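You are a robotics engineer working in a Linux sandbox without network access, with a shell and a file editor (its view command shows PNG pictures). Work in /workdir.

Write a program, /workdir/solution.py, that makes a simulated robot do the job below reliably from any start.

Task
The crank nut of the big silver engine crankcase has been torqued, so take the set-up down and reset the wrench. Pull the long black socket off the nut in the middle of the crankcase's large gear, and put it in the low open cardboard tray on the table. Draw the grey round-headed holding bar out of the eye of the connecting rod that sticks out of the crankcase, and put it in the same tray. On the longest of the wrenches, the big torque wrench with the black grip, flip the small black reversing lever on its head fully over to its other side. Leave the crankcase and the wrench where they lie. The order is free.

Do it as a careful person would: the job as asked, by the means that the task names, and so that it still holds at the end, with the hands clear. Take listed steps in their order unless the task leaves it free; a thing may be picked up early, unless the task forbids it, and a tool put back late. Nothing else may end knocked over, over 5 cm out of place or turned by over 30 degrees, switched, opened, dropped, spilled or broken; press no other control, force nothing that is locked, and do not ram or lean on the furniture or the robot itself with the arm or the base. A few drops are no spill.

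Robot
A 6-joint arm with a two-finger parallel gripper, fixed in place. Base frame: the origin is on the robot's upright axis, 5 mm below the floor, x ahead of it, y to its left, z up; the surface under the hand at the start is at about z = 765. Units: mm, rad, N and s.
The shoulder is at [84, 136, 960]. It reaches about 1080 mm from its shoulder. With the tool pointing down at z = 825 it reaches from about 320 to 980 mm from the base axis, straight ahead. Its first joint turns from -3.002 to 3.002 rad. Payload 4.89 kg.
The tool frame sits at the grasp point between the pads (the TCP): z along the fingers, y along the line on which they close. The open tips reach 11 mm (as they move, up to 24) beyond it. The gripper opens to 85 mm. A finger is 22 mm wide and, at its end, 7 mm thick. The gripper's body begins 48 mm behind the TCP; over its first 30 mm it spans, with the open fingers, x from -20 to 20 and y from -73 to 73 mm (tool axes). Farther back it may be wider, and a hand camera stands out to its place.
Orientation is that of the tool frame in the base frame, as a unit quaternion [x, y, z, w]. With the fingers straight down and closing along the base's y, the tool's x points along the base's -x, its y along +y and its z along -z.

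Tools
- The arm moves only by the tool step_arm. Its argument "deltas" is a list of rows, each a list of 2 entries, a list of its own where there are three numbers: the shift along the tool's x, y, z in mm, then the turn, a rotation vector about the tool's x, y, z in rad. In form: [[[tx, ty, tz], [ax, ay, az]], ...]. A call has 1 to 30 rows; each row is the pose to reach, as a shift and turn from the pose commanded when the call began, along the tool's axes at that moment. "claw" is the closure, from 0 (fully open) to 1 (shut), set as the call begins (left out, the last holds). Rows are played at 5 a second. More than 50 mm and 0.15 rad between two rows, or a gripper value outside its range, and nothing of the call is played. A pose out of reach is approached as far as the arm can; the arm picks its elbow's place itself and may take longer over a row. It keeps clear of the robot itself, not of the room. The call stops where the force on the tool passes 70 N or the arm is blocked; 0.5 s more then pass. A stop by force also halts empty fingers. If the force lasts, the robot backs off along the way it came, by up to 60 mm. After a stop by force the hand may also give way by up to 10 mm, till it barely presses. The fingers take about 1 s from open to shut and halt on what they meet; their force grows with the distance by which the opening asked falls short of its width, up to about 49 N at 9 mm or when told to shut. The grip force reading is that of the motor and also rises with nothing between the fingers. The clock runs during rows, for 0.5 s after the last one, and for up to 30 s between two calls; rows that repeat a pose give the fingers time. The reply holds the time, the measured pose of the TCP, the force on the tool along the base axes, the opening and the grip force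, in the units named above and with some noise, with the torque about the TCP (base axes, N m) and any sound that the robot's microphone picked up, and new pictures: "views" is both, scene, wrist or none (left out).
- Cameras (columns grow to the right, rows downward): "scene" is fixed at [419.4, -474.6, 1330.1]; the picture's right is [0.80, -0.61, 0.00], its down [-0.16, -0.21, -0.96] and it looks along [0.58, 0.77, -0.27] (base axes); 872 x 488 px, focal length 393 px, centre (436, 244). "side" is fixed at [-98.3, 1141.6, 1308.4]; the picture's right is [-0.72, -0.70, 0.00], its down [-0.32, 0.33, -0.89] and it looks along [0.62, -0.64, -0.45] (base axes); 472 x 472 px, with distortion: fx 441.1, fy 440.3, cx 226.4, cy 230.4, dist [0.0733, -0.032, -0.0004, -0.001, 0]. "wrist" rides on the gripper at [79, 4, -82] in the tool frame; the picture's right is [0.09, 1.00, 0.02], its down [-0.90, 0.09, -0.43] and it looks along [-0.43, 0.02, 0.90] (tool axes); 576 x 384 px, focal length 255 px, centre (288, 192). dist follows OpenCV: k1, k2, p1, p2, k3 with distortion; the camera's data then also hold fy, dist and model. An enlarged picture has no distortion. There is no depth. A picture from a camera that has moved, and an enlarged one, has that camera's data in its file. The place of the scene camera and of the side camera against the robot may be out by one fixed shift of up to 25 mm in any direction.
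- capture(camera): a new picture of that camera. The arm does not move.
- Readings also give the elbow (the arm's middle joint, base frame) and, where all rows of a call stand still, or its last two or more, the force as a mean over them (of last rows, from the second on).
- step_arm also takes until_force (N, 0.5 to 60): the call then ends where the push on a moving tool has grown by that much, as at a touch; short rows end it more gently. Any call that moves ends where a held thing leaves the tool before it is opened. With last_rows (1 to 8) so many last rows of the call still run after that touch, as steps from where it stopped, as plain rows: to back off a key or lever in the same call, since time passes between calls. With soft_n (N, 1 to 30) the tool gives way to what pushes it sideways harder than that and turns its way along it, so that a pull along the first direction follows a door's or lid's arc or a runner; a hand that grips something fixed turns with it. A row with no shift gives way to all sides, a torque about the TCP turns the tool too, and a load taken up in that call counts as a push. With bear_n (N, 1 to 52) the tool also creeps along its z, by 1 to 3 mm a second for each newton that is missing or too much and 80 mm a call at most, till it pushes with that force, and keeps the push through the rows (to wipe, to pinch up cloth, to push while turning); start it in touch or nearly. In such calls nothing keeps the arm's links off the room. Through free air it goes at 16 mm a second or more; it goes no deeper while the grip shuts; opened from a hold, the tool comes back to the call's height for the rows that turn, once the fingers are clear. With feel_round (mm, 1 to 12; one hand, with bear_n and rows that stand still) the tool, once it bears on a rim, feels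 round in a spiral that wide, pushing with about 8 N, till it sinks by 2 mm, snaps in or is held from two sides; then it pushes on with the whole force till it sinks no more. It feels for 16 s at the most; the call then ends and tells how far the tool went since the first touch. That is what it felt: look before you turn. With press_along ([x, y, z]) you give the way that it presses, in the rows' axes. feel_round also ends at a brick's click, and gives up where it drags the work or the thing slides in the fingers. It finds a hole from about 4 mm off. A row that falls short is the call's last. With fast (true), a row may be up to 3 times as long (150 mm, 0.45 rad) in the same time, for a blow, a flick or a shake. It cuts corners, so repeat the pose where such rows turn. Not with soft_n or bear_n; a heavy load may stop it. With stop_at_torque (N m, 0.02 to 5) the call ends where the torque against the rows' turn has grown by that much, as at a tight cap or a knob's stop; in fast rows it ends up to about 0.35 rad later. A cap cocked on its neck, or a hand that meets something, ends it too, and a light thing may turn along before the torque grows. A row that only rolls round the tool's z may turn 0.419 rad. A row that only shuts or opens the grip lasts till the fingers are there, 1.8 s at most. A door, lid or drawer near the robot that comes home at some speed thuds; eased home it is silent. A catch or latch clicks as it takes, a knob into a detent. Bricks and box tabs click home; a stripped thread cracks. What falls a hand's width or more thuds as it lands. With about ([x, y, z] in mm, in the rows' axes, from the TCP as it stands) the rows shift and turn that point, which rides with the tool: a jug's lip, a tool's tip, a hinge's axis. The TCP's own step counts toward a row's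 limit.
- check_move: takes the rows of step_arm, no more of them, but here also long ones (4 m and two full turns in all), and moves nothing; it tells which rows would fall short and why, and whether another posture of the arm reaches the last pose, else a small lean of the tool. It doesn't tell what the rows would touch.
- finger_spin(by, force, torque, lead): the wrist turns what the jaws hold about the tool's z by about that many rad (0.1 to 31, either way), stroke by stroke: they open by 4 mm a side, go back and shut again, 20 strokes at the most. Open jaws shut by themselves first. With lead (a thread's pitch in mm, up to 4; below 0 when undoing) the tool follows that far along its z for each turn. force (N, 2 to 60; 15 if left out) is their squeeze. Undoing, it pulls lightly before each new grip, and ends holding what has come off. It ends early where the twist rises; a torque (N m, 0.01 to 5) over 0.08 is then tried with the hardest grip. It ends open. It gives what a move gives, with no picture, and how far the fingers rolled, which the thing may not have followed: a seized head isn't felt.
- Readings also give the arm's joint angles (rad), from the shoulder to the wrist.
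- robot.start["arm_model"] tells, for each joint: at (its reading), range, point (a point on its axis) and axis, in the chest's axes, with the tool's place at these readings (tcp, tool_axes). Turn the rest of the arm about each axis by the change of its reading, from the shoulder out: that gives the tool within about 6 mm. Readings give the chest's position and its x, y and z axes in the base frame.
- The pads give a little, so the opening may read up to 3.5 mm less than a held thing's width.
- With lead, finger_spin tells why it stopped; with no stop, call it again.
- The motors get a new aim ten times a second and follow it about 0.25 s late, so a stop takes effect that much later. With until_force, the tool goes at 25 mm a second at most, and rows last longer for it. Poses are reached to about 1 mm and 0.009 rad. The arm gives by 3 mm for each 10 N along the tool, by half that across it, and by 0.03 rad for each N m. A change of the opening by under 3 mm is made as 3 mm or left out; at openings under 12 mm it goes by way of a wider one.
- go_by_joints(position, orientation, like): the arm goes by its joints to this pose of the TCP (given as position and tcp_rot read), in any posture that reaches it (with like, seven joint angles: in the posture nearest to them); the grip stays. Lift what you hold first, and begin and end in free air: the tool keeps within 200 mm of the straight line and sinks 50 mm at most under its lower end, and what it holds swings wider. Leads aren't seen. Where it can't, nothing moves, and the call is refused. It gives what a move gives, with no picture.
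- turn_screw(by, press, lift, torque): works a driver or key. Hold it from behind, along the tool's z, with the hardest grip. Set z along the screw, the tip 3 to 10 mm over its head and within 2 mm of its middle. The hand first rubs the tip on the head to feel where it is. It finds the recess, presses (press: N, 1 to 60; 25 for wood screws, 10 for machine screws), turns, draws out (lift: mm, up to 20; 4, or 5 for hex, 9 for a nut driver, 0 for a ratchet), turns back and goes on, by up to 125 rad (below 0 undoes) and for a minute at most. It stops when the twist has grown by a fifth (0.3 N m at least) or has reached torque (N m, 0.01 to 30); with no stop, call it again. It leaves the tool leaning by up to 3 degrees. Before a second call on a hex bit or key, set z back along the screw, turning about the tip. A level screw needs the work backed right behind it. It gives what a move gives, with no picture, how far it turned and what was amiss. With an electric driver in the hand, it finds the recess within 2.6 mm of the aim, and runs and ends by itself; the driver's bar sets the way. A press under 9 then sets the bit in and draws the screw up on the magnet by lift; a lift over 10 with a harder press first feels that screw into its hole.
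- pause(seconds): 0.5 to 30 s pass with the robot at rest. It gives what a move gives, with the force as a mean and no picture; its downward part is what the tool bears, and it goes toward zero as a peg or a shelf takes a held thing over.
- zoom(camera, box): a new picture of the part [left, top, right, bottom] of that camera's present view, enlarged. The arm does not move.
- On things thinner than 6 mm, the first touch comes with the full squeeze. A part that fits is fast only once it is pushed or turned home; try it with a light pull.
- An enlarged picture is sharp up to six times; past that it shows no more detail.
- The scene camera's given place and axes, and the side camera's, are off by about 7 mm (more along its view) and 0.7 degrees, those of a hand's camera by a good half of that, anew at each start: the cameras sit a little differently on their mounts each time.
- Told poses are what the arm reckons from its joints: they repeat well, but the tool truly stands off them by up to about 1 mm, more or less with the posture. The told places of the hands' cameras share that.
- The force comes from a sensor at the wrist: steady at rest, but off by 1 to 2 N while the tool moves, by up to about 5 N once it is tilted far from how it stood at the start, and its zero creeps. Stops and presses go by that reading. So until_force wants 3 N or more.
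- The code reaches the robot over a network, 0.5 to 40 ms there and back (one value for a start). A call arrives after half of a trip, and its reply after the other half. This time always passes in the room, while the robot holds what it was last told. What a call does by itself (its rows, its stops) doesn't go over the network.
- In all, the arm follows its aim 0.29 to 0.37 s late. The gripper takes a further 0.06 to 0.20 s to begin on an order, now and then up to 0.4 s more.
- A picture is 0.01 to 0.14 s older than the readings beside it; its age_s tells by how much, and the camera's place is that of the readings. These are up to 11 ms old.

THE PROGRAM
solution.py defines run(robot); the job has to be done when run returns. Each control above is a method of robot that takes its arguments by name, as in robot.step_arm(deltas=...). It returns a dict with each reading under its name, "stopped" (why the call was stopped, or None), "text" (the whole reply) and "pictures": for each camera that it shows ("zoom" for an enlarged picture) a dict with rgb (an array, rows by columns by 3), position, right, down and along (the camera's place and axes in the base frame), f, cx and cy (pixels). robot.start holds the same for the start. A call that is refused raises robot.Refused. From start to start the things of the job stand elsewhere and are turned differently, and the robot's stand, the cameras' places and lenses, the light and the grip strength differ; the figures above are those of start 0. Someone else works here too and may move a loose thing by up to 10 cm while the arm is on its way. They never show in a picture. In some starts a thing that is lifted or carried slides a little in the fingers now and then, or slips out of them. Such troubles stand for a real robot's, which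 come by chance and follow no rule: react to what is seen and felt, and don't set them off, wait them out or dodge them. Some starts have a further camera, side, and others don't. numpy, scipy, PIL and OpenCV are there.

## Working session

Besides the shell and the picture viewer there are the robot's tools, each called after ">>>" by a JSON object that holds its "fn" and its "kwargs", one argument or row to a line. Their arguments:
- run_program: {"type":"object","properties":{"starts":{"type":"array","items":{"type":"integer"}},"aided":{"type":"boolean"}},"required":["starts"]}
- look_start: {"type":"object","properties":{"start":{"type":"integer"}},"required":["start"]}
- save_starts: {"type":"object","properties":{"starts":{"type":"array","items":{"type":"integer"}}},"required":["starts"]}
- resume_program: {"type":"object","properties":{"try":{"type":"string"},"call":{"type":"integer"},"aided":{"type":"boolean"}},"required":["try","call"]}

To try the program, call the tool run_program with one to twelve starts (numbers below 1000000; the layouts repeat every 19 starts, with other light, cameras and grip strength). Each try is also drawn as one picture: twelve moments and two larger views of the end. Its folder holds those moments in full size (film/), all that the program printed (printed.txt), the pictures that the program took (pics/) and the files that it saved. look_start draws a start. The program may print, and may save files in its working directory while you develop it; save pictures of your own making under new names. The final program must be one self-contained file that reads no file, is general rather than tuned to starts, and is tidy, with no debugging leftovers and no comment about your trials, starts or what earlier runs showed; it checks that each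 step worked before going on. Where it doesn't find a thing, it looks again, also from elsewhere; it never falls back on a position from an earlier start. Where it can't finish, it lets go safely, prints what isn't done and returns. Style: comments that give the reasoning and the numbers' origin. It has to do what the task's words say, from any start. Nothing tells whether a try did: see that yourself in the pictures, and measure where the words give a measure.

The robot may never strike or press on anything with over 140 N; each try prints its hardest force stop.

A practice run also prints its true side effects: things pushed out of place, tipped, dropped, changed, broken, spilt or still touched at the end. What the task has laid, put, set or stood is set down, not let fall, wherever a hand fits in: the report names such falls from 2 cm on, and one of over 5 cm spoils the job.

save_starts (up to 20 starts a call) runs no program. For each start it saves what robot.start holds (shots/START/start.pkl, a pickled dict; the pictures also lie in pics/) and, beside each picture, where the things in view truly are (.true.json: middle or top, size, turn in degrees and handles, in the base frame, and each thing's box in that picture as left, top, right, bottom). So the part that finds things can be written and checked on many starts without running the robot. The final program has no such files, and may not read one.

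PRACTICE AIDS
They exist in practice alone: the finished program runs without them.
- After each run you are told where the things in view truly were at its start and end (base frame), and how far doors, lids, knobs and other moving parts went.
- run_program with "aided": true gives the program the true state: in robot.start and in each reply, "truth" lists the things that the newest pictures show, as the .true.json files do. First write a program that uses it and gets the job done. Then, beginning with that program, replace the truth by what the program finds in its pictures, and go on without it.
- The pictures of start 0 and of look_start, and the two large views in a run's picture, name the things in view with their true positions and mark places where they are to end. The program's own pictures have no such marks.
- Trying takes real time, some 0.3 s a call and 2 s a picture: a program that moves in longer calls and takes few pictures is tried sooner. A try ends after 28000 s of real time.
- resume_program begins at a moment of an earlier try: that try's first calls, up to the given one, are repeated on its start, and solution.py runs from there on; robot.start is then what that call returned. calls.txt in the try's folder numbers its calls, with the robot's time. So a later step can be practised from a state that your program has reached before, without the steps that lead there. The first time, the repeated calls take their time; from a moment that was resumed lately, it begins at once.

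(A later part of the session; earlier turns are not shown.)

```bash
cd /workdir && cat src/a_base.py && cat build.sh
```

```text
"""Take down the crank-nut set-up and reset the big torque wrench.

Everything is found with the hand camera, by laying drawings of the parts over its pictures:
first roughly in an overview, then exactly in enlarged close views. The crankcase's bolt holes
also serve to calibrate that camera. Heights at which something is set down or gripped close to
a surface are found by touch. Units are mm, rad and N, in the robot's base frame.
"""
import copy

import cv2
import numpy as np
from scipy.optimize import least_squares
from scipy.spatial.transform import Rotation


class Setback(Exception):
    """A step did not work out; it can be tried again after a new look."""


# ---------------------------------------------------------------------------------- geometry

UP = np.array([0.0, 0.0, 1.0])
TAU = 2 * np.pi


def unit(v):
    return np.asarray(v, float) / np.linalg.norm(v, axis=-1, keepdims=True)


def distance(a, b):
    return np.linalg.norm(np.subtract(a, b), axis=-1)


def wrap(angle, period=TAU):
    return (angle + period / 2) % period - period / 2


def turn(vector):
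    return Rotation.from_rotvec(vector).as_matrix()


def turn_of(matrix):
    return Rotation.from_matrix(matrix).as_rotvec()


def heading(angle):
    return np.array([np.cos(angle), np.sin(angle), 0.0])


def frame(z, x):
    """Axes, as columns, with this z and an x as near to the given one as possible."""
    z = unit(z)
    x = unit(x - z * np.dot(x, z))
    return np.column_stack([x, np.cross(z, x), z])


def flat(xy, z=0.0):
    return np.column_stack([xy, np.full(len(xy), float(z))])


def grid(xs, ys, z=0.0):
    return flat([(x, y) for x in xs for y in ys], z)


def lattice(centre, radius, step):
    """Evenly spaced points on a level disc."""
    steps = np.arange(-radius, radius + step, step)
    points = grid(steps, steps)
    return centre + points[distance(points, 0) <= radius]


def circle(radius, count, centre=(0, 0, 0)):
    return np.add(centre, [radius * heading(k * TAU / count) for k in range(count)])


def ring(radius, count, centre=(0, 0, 0)):
    """Points on a circle, and their outward normals."""
    return circle(radius, count, centre), circle(1, count)


def outline(corners, spacing, closed=True):
    """Points along a level, anticlockwise polygon, and their outward normals."""
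    corners = np.vstack([corners, corners[:1]]) if closed else corners
    sides = np.diff(corners, axis=0)
    run = np.r_[0, np.cumsum(distance(sides, 0))]
    at = np.arange(spacing / 2, run[-1], spacing)
    side = np.searchsorted(run, at) - 1
    ahead = unit(sides[side])
    return corners[side] + ahead * (at - run[side])[:, None], np.cross(ahead, UP)


def joined(*outlines):
    return tuple(np.vstack(column) for column in zip(*outlines))


def placed(points, poses):
    """A part's points at each of the poses (x, y, z, yaw and, if given, a size factor)."""
    poses = np.atleast_2d(poses)
    cos, sin = np.cos(poses[:, 3:4]), np.sin(poses[:, 3:4])
    x, y, z = np.asarray(points, float).T
    turned = np.stack([cos * x - sin * y, sin * x + cos * y, z + 0 * cos], axis=-1)
    return poses[:, None, :3] + turned * (poses[:, None, 4:] if poses.shape[1] > 4 else 1)


# ------------------------------------------------------------------------------------ seeing

# Wood is light in red and dark in blue: red shows dark things on it best, blue silver ones.
RED, BLUE, GREY = (1, 0, 0), (0, 0, 1), (1 / 3, 1 / 3, 1 / 3)


class Picture:
    """A picture of the hand camera in which points of the room can be looked up."""

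    def __init__(self, data, tcp, tool, opening, mount):
        KEEP.append((dict(data), tcp, tool, opening, mount.copy(), TAG[0]))  #DBG
        # Logarithms make contrasts independent of the light; the 12 tames the grain in shadows.
        self.log = np.log(data["rgb"].astype(np.float32) + 12)
        self.f, self.centre = data["f"], np.array([data["cx"], data["cy"]]) - 0.5
        self.tool = tool
        self.told_eye = np.array(data["position"])
        self.told_axes = turn(turn_of(np.column_stack([data["right"], data["down"], data["along"]])))
        self.correct(mount)
        self.layers = {}
        self.hidden = self.behind_fingers(tcp, opening)

    def correct(self, mount):
        """Allow for the shift (tool axes) and turn (camera axes) of the camera on its bracket."""
        self.eye = self.told_eye + self.tool @ mount[:3]
        self.axes = self.told_axes @ turn(mount[3:])

    def behind_fingers(self, tcp, opening):
        """The pixels covered by two boxes round each finger: its pad and its linkage."""
        mask = np.zeros(self.log.shape[:2], np.uint8)
        half, tip = opening / 2, fingertip(opening)
        boxes = [(14, (half - 3, half + 17), (-30, tip + 4)),
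                 (23, (half - 12, min(76, half + 45)), (-55, tip - 40))]
        for side in (-1, 1):
            for width, ys, zs in boxes:
                box = np.array([(x, side * y, z) for x in (-width, width) for y in ys for z in zs])
                corners = self.pixels(tcp + box @ self.tool.T).astype(np.int32)
                cv2.fillConvexPoly(mask, cv2.convexHull(corners), 1)
        return mask > 0

    def in_frame(self, origin, axes):
        """The same picture, for points that are given in a part's own frame."""
        view = copy.copy(self)
        view.eye, view.axes = (self.eye - origin) @ axes, axes.T @ self.axes
        return view

    def pixels(self, points):
        seen = (points - self.eye) @ self.axes
        return seen[..., :2] / np.maximum(seen[..., 2:], 1) * self.f + self.centre

    def shows(self, points):
        u, v = np.moveaxis(np.rint(self.pixels(points)).astype(int), -1, 0)
        rows, columns = self.hidden.shape
        return (u >= 0) & (u < columns) & (v >= 0) & (v < rows) & ~self.hidden[v % rows, u % columns]

    def read(self, points, colour, blur):
        """Log brightness, blurred over so many mm, at a table of points; NaN where unseen."""
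        sigma = round(max(0.5, blur * self.f / distance(points[:, 0].mean(axis=0), self.eye)), 1)
        if (colour, sigma) not in self.layers:
            layer = cv2.GaussianBlur(self.log @ np.float32(colour), (0, 0), sigma)
            self.layers[colour, sigma] = np.where(self.hidden, np.float32("nan"), layer)
        return cv2.remap(self.layers[colour, sigma], self.pixels(points).astype(np.float32), None,
                         cv2.INTER_LINEAR, borderValue=np.nan)


class Pattern:
    """How a part looks. match(picture, poses, blur) rates poses: 0 for no likeness, 1 at best."""

    def score(self, pictures, poses, blur):
        return np.mean([self.match(picture, poses, blur) for picture in pictures], axis=0)

    def scan(self, picture, places, yaws, blur, keep=1, apart=60):
        """The best few poses out of all these places and yaws."""
        places = places[picture.shows(places)]
        if not len(places):
            return []
        scores = np.array([self.match(picture, flat(places, yaw), blur) for yaw in yaws])
        best, poses = scores.max(axis=0), []
        for _ in range(keep):
            i = best.argmax()
            poses.append(np.r_[places[i], yaws[scores[:, i].argmax()]])
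            best[distance(places, places[i]) < apart] = -1
        return poses

    def fit(self, pictures, guess, spread, blur):
        """(score, pose) near a guess: a cloud of trial poses contracts round its best members."""
        random = np.random.default_rng(0)
        trials = guess + np.multiply(spread, random.standard_normal((400, len(guess))))
        trials[0] = guess
        for _ in range(10):
            scores = self.score(pictures, trials, blur)
            best = trials[np.argsort(-scores)[:25]]
            scatter = random.standard_normal((200, 25)) @ (best - best.mean(axis=0)) / 4.5
            trials = np.vstack([best[0], best[:8].mean(axis=0) + scatter])
        return scores.max(), best[0]


class Sketch(Pattern):
    """Patches (points, shade from 0 to 1), rated by their correlation with the picture."""

    def __init__(self, colour, *patches):
        self.colour = colour
        self.points = np.vstack([points for points, _ in patches])
        shades = np.concatenate([np.full(len(points), shade) for points, shade in patches])
        self.shades = unit(shades - shades.mean())

    def match(self, picture, poses, blur):
        values = picture.read(placed(self.points, poses), self.colour, blur)
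        count = np.maximum(1, np.isfinite(values).sum(axis=1, keepdims=True))
        values = np.nan_to_num(values - np.nansum(values, axis=1, keepdims=True) / count)
        # Contrasts under 10 % are wood grain or shading and must not add up to a likeness.
        return values @ self.shades / np.sqrt((values ** 2 + 0.1 ** 2).sum(axis=1))


class Edges(Pattern):
    """An outline, rated by the share of it along which the picture has an edge of its direction.

    Where dark_inside is false, either side of the edge may be the darker one.
    """

    def __init__(self, line, dark_inside=True, colour=GREY):
        (self.points, self.normals), self.dark_inside, self.colour = line, dark_inside, colour

    def match(self, picture, poses, blur):
        out = 1.5 * blur * self.normals
        ahead = np.cross(UP, out)
        probes = placed(np.vstack([self.points + step for step in (out, -out, ahead, -ahead)]), poses)
        outside, inside, front, back = np.split(picture.read(probes, self.colour, blur), 4, axis=1)
        across, along = outside - inside, front - back
        # An edge counts half when it is 14 degrees off or has a contrast of only 4.5 %.
        votes = across * np.where(self.dark_inside, np.abs(across), across)
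        return np.nan_to_num(votes / (across ** 2 + (4 * along) ** 2 + 0.045 ** 2)).mean(axis=1)


class AllOf(Pattern):
    """Patterns that must all be there: the weakest makes up half of the score."""

    def __init__(self, *parts):
        self.parts = parts

    def match(self, picture, poses, blur):
        scores = np.array([part.match(picture, poses, blur) for part in self.parts])
        return (scores.mean(axis=0) + scores.min(axis=0)) / 2


def best_of(fits):
    return max(fits, key=lambda fit: fit[0], default=(0.0, None))


#!/bin/bash
# build.sh dev [extra file] | final
cd /workdir
if [ "$1" = final ]; then cat src/[a-y]_*.py | grep -v '#DBG' > solution.py
else cat src/[a-y]_*.py src/z_dev.py $2 > solution.py; fi
cat src/[a-y]_*.py src/z_dev.py > dev.py
python -c "import solution" && wc -l solution.py
```

```bash
cd /workdir && cat src/b_parts.py src/c_arm.py
```

```text
# --------------------------------------------------------------------------------- the parts
# All sizes are the parts' own, in their own frames, measured in straightened close pictures.

# Crankcase. Its origin is where the crank's axis (z) meets the gasket face; y runs along the
# casting's long arm. Lying on its back, it holds that face at this slope and height.
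CASE_SLOPE = turn([0, -0.464, 0])
CASE_HEIGHT = 156.5
BOLT_HOLES = np.array([(-102.6, -15.7, 0.0), (-76.4, -71.7, -0.4), (52.4, -48.4, 0.8),
                       (59.5, 14.1, -0.7), (62.1, 74.9, 0.6), (12.2, 63.3, 0.2),
                       (-51.7, 57.3, -0.2), (-107.4, 76.8, 0.6), (-109.8, 45.2, 0.7)])
BOLT_HOLE = Edges(ring(2.4, 16))
ALL_BOLT_HOLES = Edges(joined(*[ring(2.4, 8, hole) for hole in BOLT_HOLES]))


def crankcase_sketch():
    """A bright gasket line round a dark gear and a black socket, and the bright long arm."""
    gasket, out = outline(flat([(-113, 40), (-107, 0), (-87, -62), (-72, -80), (-50, -72),
                                (-30, -65), (30, -56), (53, -48), (59, 14), (71, 34), (71, 60),
                                (60, 74), (35, 73), (10, 61), (-60, 54), (-106, 61)]), 14)
    patches = [(gasket, 1), (gasket - 10 * out, 0.35), ((gasket + 14 * out)[gasket[:, 0] < -70], 0.3),
               (circle(44, 14), 0.4), (circle(28, 6), 0.4), (np.outer(range(0, 90, 12), UP), 0),
               (flat([(-57, -43), (-75, -30), (-70, -10), (66, -25), (70, 0)]), 0.8),
               (grid((-65, -15), range(100, 300, 35), -40), 0.85),
               (grid((-125, 50), range(120, 260, 35), -40), 0.35)]
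    return Sketch(BLUE, *[(points @ CASE_SLOPE.T, shade) for points, shade in patches])


CRANKCASE = crankcase_sketch()

# Socket: 78 long and 33 to 36 thick; its top is a dark disc with a black square hole.
SOCKET_LENGTH, SOCKET_WIDTH = 78, 35
SOCKET_SEAT = np.array([0.0, 0.0, 88.0])            # its top while on the nut, crankcase frame
SOCKET_TOP = AllOf(Edges(ring(16.5, 32)), Sketch(GREY, (circle(4, 8), 0), (circle(12, 12), 1)))

# Holding bar: 117 long, with a head 40 across and 21 thick that has a 12 mm hole in a recess.
BAR_LENGTH, BAR_HEAD_RADIUS, BAR_HEAD_WIDTH = 117, 20, 21
BAR_SEAT = np.array([5.5, -93.5, 12.9])             # its head while in the rod's eye, crankcase frame
BAR_AXIS = unit([-4.6, 1.2, 38])                    # the eye's axis
BAR_FACING = unit([0.06, -1, -0.04])                # the normal of the head's flat side
BAR_HOLE = Edges(ring(6, 20, (0, 0, 9)))

# Tray: origin on the table under its middle. Its size varies by a few percent.
TRAY_HALF, TRAY_RIM, TRAY_FLOOR = np.array([88.5, 108.5]), 50, 4


def tray_sides(z, spacing):
    corners = flat(TRAY_HALF * [(-1, -1), (1, -1), (1, 1), (-1, 1), (-1, -1)], z)
    return [outline(corners[i:i + 2], spacing, closed=False) for i in range(4)]


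def tray_edges(spacing):
    """Rim and foot of each wall. A lit wall can be lighter than the table, but the floor is dark."""
    walls = []
    for rim, foot in zip(tray_sides(TRAY_RIM, spacing), tray_sides(TRAY_FLOOR, 2 * spacing)):
        points, normals = joined(rim, (foot[0] - foot[1], foot[1]))
        walls.append(Edges((points, normals), points[:, 2] < TRAY_RIM, RED))
    return AllOf(*walls)


TRAY = AllOf(*[Sketch(RED, (rim - 45 * out, 0), (rim - 12 * out, 0.2), (rim + 12 * out, 1),
                      (rim + 35 * out, 1)) for rim, out in tray_sides(TRAY_RIM, 36)])
TRAY_EDGES_ROUGH, TRAY_EDGES = tray_edges(25), tray_edges(10)

# Big torque wrench: 484 long, twice as much as any other. In the overview its origin is the
# middle of the shaft and x runs towards the head: a dark shaft and a thicker black grip.
WRENCH_HEIGHT = 14
WRENCH_TO_LEVER = np.array([200.0, 0.0, 10.0])
SHAFT, HANDLE = range(-70, 171, 30), (-225, -190, -157)
WRENCH = AllOf(
    *[Sketch(RED, (grid(SHAFT, [7 * side]), 0.3), (grid(SHAFT, [22 * side]), 0.9),
             (grid(HANDLE, [9 * side]), 0), (grid(HANDLE, [29 * side]), 1)) for side in (-1, 1)],
    Sketch(RED, (grid(HANDLE, (-8, 8)), 0), (grid(HANDLE, (-30, 30)), 1),
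           (grid((-275, -250), (-8, 8)), 1), (grid((-135, -90), (-1, 1)), 1),
           (grid((205, 220, 235), [0]), 0)))

# Its head: origin on the face at the lever's pivot, x towards the square drive.
HEAD_RIM = outline(np.vstack([(-14, -12.7, 0),
                              [(24.5, 0, 0) + 23.4 * heading(a) for a in np.linspace(-1.85, 1.85, 12)],
                              (-14, 12.7, 0)]), 6, closed=False)
SCREWS = (10, 13, 0), (10, -13, 0)
HEAD_ROUGH = AllOf(
    Sketch(GREY, (circle(4, 8, (25, 0, 12)), 0), (circle(15, 10, (25, 0, 0)), 1)),
    Sketch(GREY, (grid((-1, -3), (-1, 1)), 0), (flat([(6, -4), (6, 4), (0, -9), (0, 9)]), 1)),
    Edges(joined(*[ring(2.9, 6, screw) for screw in SCREWS])))
HEAD = AllOf(*[Edges(ring(2.9, 12, screw)) for screw in SCREWS], Edges(HEAD_RIM, False),
             Edges(outline(flat([(18.7, -6.3), (31.3, -6.3), (31.3, 6.3), (18.7, 6.3)], 14), 3.15), False))

# The lever: x from its pivot to its tip. Its stops are 25 degrees to either side of the shaft.
LEVER = Edges(outline(flat([(-2.5, -2), (4, -3.7), (16, -1.9), (16, 1.9), (4, 3.7), (-2.5, 2)], 3.5), 1.5))
LEVER_STOP = np.radians(25)


# ----------------------------------------------------------------------------------- the arm

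FULL_OPENING = 85


def fingertip(opening):
    """How far the tips reach beyond the TCP: they swing on an arc, from 11 mm open to 24 mm shut."""
    return 24 - 13 * (opening / FULL_OPENING) ** 2


class Kinematics:
    """The arm's own model, to tell what is in reach and to swing round the base in an arc."""

    def __init__(self, start):
        model = start["arm_model"]
        chest, axes = np.array(start["chest position"]), np.array(start["chest axes"]).T
        self.used = [i for i, axis in enumerate(model["axis"]) if np.any(axis)]
        self.at = np.array(model["at"])[self.used]
        self.limits = np.array(model["range"])[self.used]
        self.points = chest + np.array(model["point"])[self.used] @ axes.T
        self.axes = unit(np.array(model["axis"])[self.used] @ axes.T)
        self.tcp = chest + axes @ model["tcp"]
        self.tool = turn(turn_of(axes @ np.array(model["tool_axes"]).T))
        self.base = self.points[0] * [1, 1, 0]

    def bearing(self, point):
        return np.arctan2(point[1] - self.base[1], point[0] - self.base[0])

    def forward(self, joints):
        """The TCP, the tool's axes, and a point on and the direction of each joint's axis."""
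        rotation, shift, points, axes = np.eye(3), np.zeros(3), [], []
        for point, axis, step in zip(self.points, self.axes, turn(self.axes * (joints - self.at)[:, None])):
            points.append(rotation @ point + shift)
            axes.append(rotation @ axis)
            rotation, shift = rotation @ step, shift + rotation @ (point - step @ point)
        return rotation @ self.tcp + shift, rotation @ self.tool, np.array(points), np.array(axes)

    def solve(self, tcp, tool):
        """Joint angles for a pose, well off a stretched elbow or wrist; None if there are none."""
        joints = self.at.copy()
        joints[0] += wrap(self.bearing(tcp) - self.bearing(self.tcp))
        rest = self.forward(joints)[1].T @ tool
        joints[5] += np.arctan2(rest[1, 0] - rest[0, 1], rest[0, 0] + rest[1, 1])
        for _ in range(40):
            at, axes_now, points, axes = self.forward(joints)
            miss = np.r_[(tcp - at) / 300, turn_of(tool @ axes_now.T)]   # 300 mm weigh as one radian
            if np.abs(miss).max() < 1e-4:
                joints[5] = wrap(joints[5])
                free = np.all((joints > self.limits[:, 0] + 0.03) & (joints < self.limits[:, 1] - 0.03))
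                return joints if free and joints[2] > 0.25 and 0.3 < joints[4] < 2.84 else None
            slopes = np.vstack([np.cross(axes, at - points).T / 300, axes.T])
            step = np.linalg.solve(slopes.T @ slopes + 1e-3 * np.eye(6), slopes.T @ miss)
            joints += step * min(1.0, 0.4 / np.abs(step).max())
        return None


class Arm:
    """Moves to poses of the base frame, grips, and takes pictures."""

    def __init__(self, robot):
        self.robot = robot
        self.model = Kinematics(robot.start)
        self.note(robot.start)
        self.mount = np.zeros(6)
        self.lens = Picture(robot.start["pictures"]["wrist"], self.tcp, self.tool, self.opening, self.mount)
        self.lens = self.lens.in_frame(self.tcp, self.tool)

    def note(self, reading):
        self.reading = reading
        self.tcp = np.array(reading["position"])
        self.tool = Rotation.from_quat(reading["tcp_rot"]).as_matrix()
        self.opening = reading["gripper_width"]

    def outward(self, point):
        return heading(self.model.bearing(point))

    def reaches(self, tcp, tool):
        return self.model.solve(tcp, tool) is not None

    def play(self, poses, **options):
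        """Go through the poses. True if a touch that was asked for ended the move."""
        for first in range(0, len(poses), 30):
            rows = [[((tcp - self.tcp) @ self.tool).tolist(), turn_of(self.tool.T @ tool).tolist()]
                    for tcp, tool in poses[first:first + 30]]
            self.note(self.robot.step_arm(deltas=rows, **options))
            stopped = self.reading["stopped"]
            if stopped and ("until_force" in options or "stop_at_torque" in options):
                return True
            if stopped:
                raise Setback(f"the arm was stopped: {stopped}")
            if distance(self.tcp, poses[first + len(rows) - 1][0]) > 10:
                raise Setback("the arm fell short of a pose")
        return False

    def line(self, tcp, tool=None, step=30, **options):
        """Go straight to a pose, so many mm a row."""
        swing = np.zeros(3) if tool is None else turn_of(self.tool.T @ tool)
        rows = int(max(distance(tcp, self.tcp) / step, distance(swing, 0) / 0.1)) + 1
        shares = np.minimum(1, np.arange(1, rows + 2) / rows)
        return self.play([(self.tcp + (tcp - self.tcp) * s, self.tool @ turn(swing * s)) for s in shares],
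                         **options)

    def travel(self, tcp, tool):
        """Go to a pose with all joints turning evenly, which never winds the wrist into its stop."""
        goal = self.model.solve(tcp, tool)
        if goal is None:
            raise Setback("a pose is out of reach")
        now = np.array(self.reading["joint angles"])[self.model.used]
        shares = np.linspace(0, 1, 41)
        way = [self.model.forward(now + (goal - now) * s) for s in shares]
        # Rows of 38 mm or 0.11 rad leave a margin to the limits of 50 mm and 0.15 rad.
        rows = np.cumsum([0] + [max(distance(a[0], b[0]) / 38, distance(turn_of(a[1].T @ b[1]), 0) / 0.11)
                                for a, b in zip(way, way[1:])])
        poses = []
        for s in np.interp(np.linspace(0, rows[-1], int(rows[-1]) + 2)[1:], rows, shares):
            at, axes = self.model.forward(now + (goal - now) * s)[:2]
            poses.append((at + (self.tcp - way[0][0]) * (1 - s), axes))
        self.play(poses + [(tcp, tool)] * 2)

    def grip(self, opening):
        """Drive the jaws to this opening; five rows give them the second they need."""
        self.play([(self.tcp, self.tool)] * 5, claw=1 - opening / FULL_OPENING)

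    def aim(self, target, range_, along, down, lift=0.0):
        """Bring the camera to look at a point, which then lies by the angle lift over the picture's middle.

        Where the view is out of reach, the camera looks more and more from the robot's side.
        """
        for lean in np.arange(0, 0.8, 0.08):
            sight = frame(unit(along) + self.outward(target) * lean, np.cross(down, along))
            tool = sight @ turn([-lift, 0, 0]) @ self.lens.axes.T
            tcp = target - sight[:, 2] * range_ - tool @ self.lens.eye
            if self.reaches(tcp, tool):
                return self.travel(tcp, tool)
        raise Setback("a view is out of reach")

    def picture(self, target=None, radius=None):
        """The whole view, or an enlarged one of so many mm round a point."""
        if target is None:
            data = self.robot.capture(camera="wrist")["pictures"]["wrist"]
        else:
            size = np.array(self.lens.hidden.shape[::-1])
            point = (target - self.tcp) @ self.tool
            depth = (point - self.lens.eye) @ self.lens.axes[:, 2]
            half = size / 2 * np.clip(2 * radius * self.lens.f / depth / size[1], 1 / 6, 1)
            middle = np.clip(self.lens.pixels(point), half, size - half)
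            box = [int(edge) for edge in np.r_[middle - half, middle + half]]
            data = self.robot.zoom(camera="wrist", box=box)["pictures"]["zoom"]
        return Picture(data, self.tcp, self.tool, self.opening, self.mount)
```

```bash
cd /workdir && cat src/d_job.py src/z_dev.py
```

```text
# ----------------------------------------------------------------------------------- finding

CLEAR = 340      # TCP height over the table at which a hanging bar clears the tallest bottles (225)


class Bench:
    """Finds the things on the table and keeps what is known of them."""

    def __init__(self, arm):
        self.arm = arm
        self.table = 765.0                  # the stated height, until the crankcase is measured
        self.origin = self.axes = None      # the crankcase's frame
        self.socket_top = self.bar_head = None      # None unless seen in their seats
        self.tray = self.head = None        # poses of the tray and of the wrench's head

    def rise(self):
        """Back the hand out along its fingers and up, to where it can swing freely."""
        arm = self.arm
        if arm.tcp[2] < self.table + CLEAR - 60:
            arm.line(arm.tcp - arm.tool[:, 2] * 60)
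            arm.line(self.overhead(arm.tcp, arm.tool))

    def overhead(self, point, tool):
        """The place at carrying height over a point, or as near to it as the arm reaches."""
        tcp = np.r_[point[:2], max(point[2], self.table + CLEAR)]
        for _ in range(20):
            if self.arm.reaches(tcp + self.arm.outward(tcp) * 10, tool):
                break
            tcp -= self.arm.outward(tcp) * 15
        return tcp

    def search(self, name, pattern, height, step, yaws, least, confirm):
        """Take overviews further and further to both sides, until confirm accepts a likely pose."""
        arm = self.arm
        self.rise()
        first = arm.model.bearing(arm.tcp if self.origin is None else self.origin)
        for reach, swing in [(r, s) for r in (790, 640) for s in (0, 0.4, -0.4, -0.8, 0.8, 1.2, -1.2)]:
            out = heading(first + swing)
            TAG[0] = 'overview'  #DBG
            try:
                arm.aim(arm.model.base + out * reach + UP * self.table, 740, out * 0.58 - UP, out)
            except Setback:
                continue
            picture = arm.picture()
            places = lattice(arm.model.base + UP * (self.table + height), 1080, step)
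            fits = [pattern.fit([picture], pose, (6, 6, 0, 0.06), 2.5)
                    for pose in pattern.scan(picture, places, yaws, 5, keep=4)]
            dbg(name, 'swing', swing, sorted(fits, key=lambda fit: -fit[0])[:2])  #DBG
            score, pose = best_of(fits)
            if score > least and confirm(pose):
                return
        raise Setback(f"the {name} is nowhere to be seen")

    def find_crankcase(self):
        # The sketch rates the crankcase over 0.6, other things under 0.55.
        self.search("crankcase", CRANKCASE, CASE_HEIGHT, 12, np.arange(36) * TAU / 36, 0.55,
                    self.measure_crankcase)

    def sight_holes(self, picture, slack):
        """{index: pixel} of the bolt holes, which may together be off by about slack mm."""
        view = picture.in_frame(self.origin, self.axes)
        poses = ALL_BOLT_HOLES.scan(view, lattice(np.zeros(3), slack, 1), slack * np.arange(-5, 6) / 800, 1.2)
        sightings = {}
        for pose in poses:
            pose = ALL_BOLT_HOLES.fit([view], pose, (0.7, 0.7, slack / 3, 0.007), 1)[1]
            for i, hole in enumerate(placed(BOLT_HOLES, pose)[0]):
                score, at = BOLT_HOLE.fit([view], np.r_[hole, 0], (0.7, 0.7, 0, 0), 0.7)
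                if score > 0.55:
                    sightings[i] = view.pixels(at[:3])
        return sightings

    def measure_crankcase(self, pose):
        """Measure the crankcase from four sides, and the socket and the bar on it."""
        arm = self.arm
        self.origin, self.axes = pose[:3], turn(UP * pose[3]) @ CASE_SLOPE
        views = []
        # Rolling and tilting the camera between views separates its own error from the part's
        # place. The last view faces the flat side of the bar's head. Directions: crankcase frame.
        for along, down in (((0, 0, -1), (1, 0.5, 0)), ((0, -0.25, -1), (0.5, -1, 0)),
                            ((-0.1, 0.4, -1), (-0.5, 1, 0)), ((-0.1, 0.9, -1), (1, 0.5, 0))):
            middle = self.origin + self.axes @ (-15, -10, 0)
            TAG[0] = 'case'  #DBG
            arm.aim(middle, 320, self.axes @ along, self.axes @ down)
            picture = arm.picture(middle, 120)
            if not views:
                pose = CRANKCASE.fit([picture], pose, (8, 8, 8, 0.06), 2)[1]
                self.origin, self.axes = pose[:3], turn(UP * pose[3]) @ CASE_SLOPE
            views.append((picture, self.sight_holes(picture, 12)))
            dbg('holes', sorted(views[-1][1]))  #DBG
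            if len(views[0][1]) < 5:
                break
            misfit = self.adjust(views)
            dbg('adjust', misfit, self.origin, arm.mount * [1, 1, 1, 1e3, 1e3, 1e3])  #DBG
        if sum(len(holes) >= 4 for _, holes in views) < 3 or misfit > 0.8:
            self.origin, arm.mount = None, np.zeros(6)
            return False
        self.table = self.origin[2] - CASE_HEIGHT
        pictures = [picture.in_frame(self.origin, self.axes) for picture, _ in views]
        score, top = SOCKET_TOP.fit(pictures, np.r_[SOCKET_SEAT, 0], (2, 2, 4, 0), 0.7)
        dbg('socket top', score, top)  #DBG
        self.socket_top = self.origin + self.axes @ top[:3] if score > 0.4 else None
        side = frame(BAR_FACING, BAR_AXIS)
        score, hole = BAR_HOLE.fit([pictures[-1].in_frame(BAR_SEAT, side)], np.zeros(4), (4, 4, 0, 0), 0.7)
        dbg('bar hole', score, hole)  #DBG
        self.bar_head = self.origin + self.axes @ (BAR_SEAT + side @ hole[:3]) if score > 0.5 else None
        return True

    def adjust(self, views):
        """Fit the crankcase's frame and the camera's mount to the sightings; gives the misfit in pixels."""
        def misses(x):
            axes = self.axes @ turn(x[3:6])
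            holes = self.origin + x[:3] + BOLT_HOLES @ axes.T
            # Each term is in units of its usual error: the mount's 3 mm and 5 mrad, the slope's
            # 10 mrad and a sighting's 0.3 pixels.
            terms = [x[6:9] / 3, x[9:] / 0.005, (axes[2] - CASE_SLOPE[2]) / 0.01]
            for picture, sightings in views:
                picture.correct(x[6:])
                terms += [(picture.pixels(holes[i]) - pixel) / 0.3 for i, pixel in sightings.items()]
            return np.concatenate(terms)

        x = least_squares(misses, np.zeros(12), x_scale="jac", loss="soft_l1", f_scale=2).x
        misfit = 0.3 * np.median(np.abs(misses(x)[9:]))
        self.origin, self.axes, self.arm.mount = self.origin + x[:3], self.axes @ turn(x[3:6]), x[6:]
        return misfit

    def check_crankcase(self):
        """From where the hand is, make sure that the crankcase still lies as it was measured."""
        TAG[0] = 'check_case'  #DBG
        view = self.arm.picture(self.origin, 130).in_frame(self.origin, self.axes)
        score, shift = ALL_BOLT_HOLES.fit([view], np.zeros(4), (0.5, 0.5, 0, 0), 0.8)
        dbg('check case', score, shift)  #DBG
        # The socket and the fingers hide up to half of the holes.
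        if score < 0.25 or distance(shift[:2], 0) > 2.5:
            self.origin = None
            raise Setback("the crankcase has been moved")

    def find_tray(self):
        """Look at the tray where it was, since it may have been moved, or else search for it."""
        if self.tray is None or not self.measure_tray(self.tray):
            self.search("tray", TRAY, 0, 15, np.arange(15) * np.pi / 15, 0.53, self.measure_tray)

    def measure_tray(self, pose):
        arm = self.arm
        self.rise()
        for _ in range(3):
            middle, out = np.r_[pose[:2], self.table], arm.outward(pose)
            # In the picture's upper half the tray is clear of the fingers and of what they hold.
            TAG[0] = 'tray'  #DBG
            arm.aim(middle + UP * TRAY_RIM, 460, out * 0.3 - UP, out, lift=0.27)
            picture = arm.picture(middle, 170)
            poses = TRAY_EDGES_ROUGH.scan(picture, lattice(middle, 120, 5), np.arange(45) * np.pi / 45,
                                          2.5, keep=5, apart=12)
            fits = [TRAY_EDGES.fit([picture], np.r_[rough, 1], (3, 3, 0, 0.03, 0.02), 1) for rough in poses]
            score, pose = best_of(fit for fit in fits if abs(fit[1][4] - 1) < 0.09)
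            dbg('tray', score, pose)  #DBG
            if score < 0.2:
                return False
            if distance(pose[:3], middle) < 40:
                if score < 0.3:
                    return False
                self.tray = pose
                return True
        return False

    def find_head(self):
        """Look at the wrench's head where it was, or else search for the wrench; sets the lever's angle."""
        if self.head is None or not self.measure_head(self.head):
            self.search("big torque wrench", WRENCH, WRENCH_HEIGHT, 10, np.arange(90) * TAU / 90, 0.62,
                        lambda pose: self.measure_head(np.r_[placed([WRENCH_TO_LEVER], pose)[0, 0], pose[3]]))

    def measure_head(self, pose):
        """From straight above the polished face is bright, and its height does not shift its place."""
        arm = self.arm
        self.rise()
        TAG[0] = 'head'  #DBG
        middle = pose[:3] + heading(pose[3]) * 12
        arm.aim(middle, 390, -UP, np.cross(UP, arm.outward(middle)))
        picture = arm.picture(middle, 70)
        poses = HEAD_ROUGH.scan(picture, lattice(pose[:3], 60, 1.5), pose[3] + np.arange(-4, 5) * 0.08,
                                1.2, keep=3, apart=5)
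        score, head = best_of(HEAD.fit([picture], rough, (0.8, 0.8, 0, 0.04), 0.5) for rough in poses)
        dbg('head', score, head)  #DBG
        if score < 0.45:
            return False
        angles = head[3] + np.pi + np.radians(np.arange(-35, 36))
        score, lever = best_of(LEVER.fit([picture], rough, (0.3, 0.3, 0, 0.03), 0.4)
                               for rough in LEVER.scan(picture, head[None, :3], angles, 0.5))
        if score < 0.4:
            return False
        self.head, self.lever, self.head_picture = head, wrap(lever[3] - head[3] - np.pi), picture
        dbg('lever', score, np.degrees(self.lever))  #DBG
        return True


# ----------------------------------------------------------------------------------- the job

class Job:
    def __init__(self, robot):
        self.arm = Arm(robot)
        self.bench = Bench(self.arm)
        self.lever_goal = None

    def go_over(self, tcp, tool):
        self.bench.rise()
        self.arm.travel(self.bench.overhead(tcp, tool), tool)
        self.arm.line(tcp, tool)

    def take(self, tcp, tool, width, way_out):
        arm = self.arm
        arm.grip(width + 20)
        arm.line(tcp - tool[:, 2] * 50, tool)
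        if arm.line(tcp, tool, step=5, until_force=8):
            raise Setback("the fingers met something")
        arm.grip(0)
        if abs(arm.opening - width) > 4:
            raise Setback("the grip missed")
        if arm.line(arm.tcp + way_out * 60, step=5, until_force=40):
            raise Setback("it is stuck")
        arm.line(arm.tcp + way_out * 80)

    def lanes(self):
        tray = self.bench.tray
        out = self.arm.outward(tray)
        ahead = max((heading(tray[3] + k * TAU / 4) for k in range(4)), key=lambda d: d @ out)
        side = np.cross(UP, ahead)
        return tray[:3] + UP * TRAY_FLOOR, out, ahead, side * -np.sign(side @ out)

    def socket(self):
        arm, bench = self.arm, self.bench
        bench.find_crankcase()
        bench.find_tray()
        x, _, axis = bench.axes.T
        tool, tcp = frame(x * np.tan(0.26) - axis, -x), bench.socket_top - axis * 18
        self.go_over(tcp - tool[:, 2] * 90, tool)
        bench.check_crankcase()
        self.take(tcp, tool, SOCKET_WIDTH, axis)
        bench.find_tray()
        floor, out, ahead, side = self.lanes()
        self.dirs = ahead, side
        tool, spot = frame(out * np.tan(0.26) - UP, -out), floor + ahead * 30 + side * 45
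        self.go_over(spot + UP * 150, tool)
        arm.line(spot + UP * 90, tool)
        arm.line(spot + UP * 30, tool, step=3, until_force=4)
        dbg('H', arm.tcp[2] - floor[2])  #DBG
        TAG[0] = 'touch'; arm.picture()  #DBG
        arm.grip(50)

    def bar(self):
        arm, bench = self.arm, self.bench
        facing, axis = bench.axes @ BAR_FACING, bench.axes @ BAR_AXIS
        down = frame(facing, -UP)[:, 0]
        tool, tcp = frame(down, np.cross(down, facing)), bench.bar_head - down * 12
        self.go_over(tcp - down * 100, tool)
        bench.check_crankcase()
        self.take(tcp, tool, BAR_HEAD_WIDTH, axis)
        bench.find_tray()
        floor = self.lanes()[0]
        ahead, side = self.dirs
        tool, spot = frame(ahead * np.tan(0.15) - UP, -ahead), floor - side * 30
        self.go_over(spot + UP * 170, tool)
        arm.line(spot + UP * 125, tool)
        arm.line(spot + UP * 60, tool, step=3, until_force=3)
        dbg('H', arm.tcp[2] - floor[2])  #DBG
        TAG[0] = 'touch'; arm.picture()  #DBG
        arm.grip(19)
        slope = np.arccos(min(1, (arm.tcp[2] - floor[2] - 15) / 105))
        tip = arm.tcp + 105 * (ahead * np.sin(slope) - UP * np.cos(slope))
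        arm.play([(tip + 105 * (UP * np.cos(a) - ahead * np.sin(a)), tool) for a in np.linspace(slope, 1.55, 25)[1:]], until_force=16)
        dbg('H', arm.tcp[2] - floor[2])  #DBG
        arm.grip(40)
        bench.find_tray()

    def flip_lever(self):
        arm, bench = self.arm, self.bench
        bench.rise()
        arm.grip(FULL_OPENING)
        bench.find_head()
        if self.lever_goal is None:
            self.lever_goal = -LEVER_STOP * np.sign(bench.lever)
        along = heading(bench.head[3] + np.pi + bench.lever)
        tool = frame(-UP, along)
        self.go_over(bench.head[:3] + along * 3 + UP * 110, tool)
        TAG[0] = 'head_near'  #DBG
        picture = arm.picture(bench.head[:3], 45)
        score, head = HEAD.fit([picture, bench.head_picture], bench.head, (0.5, 0.5, 1.5, 0.01), 0.5)
        dbg('near', score, head - bench.head, HEAD.fit([picture], bench.head, (0.5, 0.5, 0, 0.01), 0.5))  #DBG
        pivot = head[:3]
        arm.grip(16)
        arm.line(pivot + along * 3 + UP * 45, tool)
        arm.line(pivot + along * 3 + UP * 15, tool, step=1.5, until_force=4)
        dbg('H', arm.tcp[2] - pivot[2])  #DBG
        arm.line(arm.tcp + UP * 1.2, tool)
        arm.grip(4)
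        swing = self.lever_goal - bench.lever + np.sign(self.lever_goal) * np.radians(2)
        turns = [turn(UP * a) for a in np.linspace(0, swing, 30)[1:]]
        arm.play([(pivot + t @ (arm.tcp - pivot), t @ arm.tool) for t in turns], stop_at_torque=0.4)
        arm.grip(16)
        bench.rise()
        arm.grip(FULL_OPENING)
        bench.find_head()


def run(robot):
    job = Job(robot)
    job.socket()
    job.bar()
    job.flip_lever()


# ---- development only
import pickle, traceback, time
np.set_printoptions(precision=2, suppress=True, linewidth=250, legacy='1.25')
KEEP, TAG, LOG = [], [''], []
def dbg(*a): LOG.append(' '.join(f'{x:.2f}' if isinstance(x, (float, np.floating)) else str(x) for x in a))
class Spy:
    def __init__(s, robot): s.r = robot; s.start = robot.start; s.Refused = robot.Refused; s.seen = {}; s.truth(robot.start)
    def truth(s, r):
        for t in r.get('truth') or []:
            if t['name'] in ('card tray', 'large torque wrench', 'engine crankcase', 'deep socket', 'crank holding bar'):
                p = t.get('centre') or t.get('top')
                if t['name'] not in s.seen or distance(p, s.seen[t['name']]) > 4: dbg('   TRUE', t['name'], p, t.get('yaw'), t.get('tilt')); s.seen[t['name']] = p
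        for p in (r.get('pictures') or {}).values(): p['truth'] = r.get('truth')
    def __getattr__(s, name):
        def call(**k):
            HOOK(s, name, k)
            r = getattr(s.r, name)(**k); s.__dict__['n'] = s.__dict__.get('n', 0) + 1; s.truth(r)
            if 'position' in r and name not in ('zoom', 'capture'):
                extra = [l for l in r['text'].split('\n') if l.split(':')[0] not in ('clock', 'position', 'tcp_rot', 'wrist_force', 'wrist_torque', 'gripper_width', 'grasp_force', 'joint angles', 'elbow', 'chest position', 'chest axes', 'mean force') and 'joints allow' not in l]
                dbg(f"  #{s.n} t={r['clock']} n={len(k.get('deltas', []))}", {a: b for a, b in k.items() if a != 'deltas'}, r['position'], 'F', r['wrist_force'], 'w', r['gripper_width'], 'g', r['grasp_force'], extra or '')
            return r
        return call
def HOOK(spy, name, k): pass
_run = run
_print = print
def print(*a): dbg('PRINT', *a); _print(*a)
def run(robot):
    t = time.process_time()
    try: _run(Spy(robot))
    except Exception: dbg(traceback.format_exc()); _print('CRASH', traceback.format_exc()[-300:])
    dbg('cpu', time.process_time() - t)
    open('log.txt', 'w').write('\n'.join(LOG) + '\n'); pickle.dump(KEEP, open('keep.pkl', 'wb'))
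```

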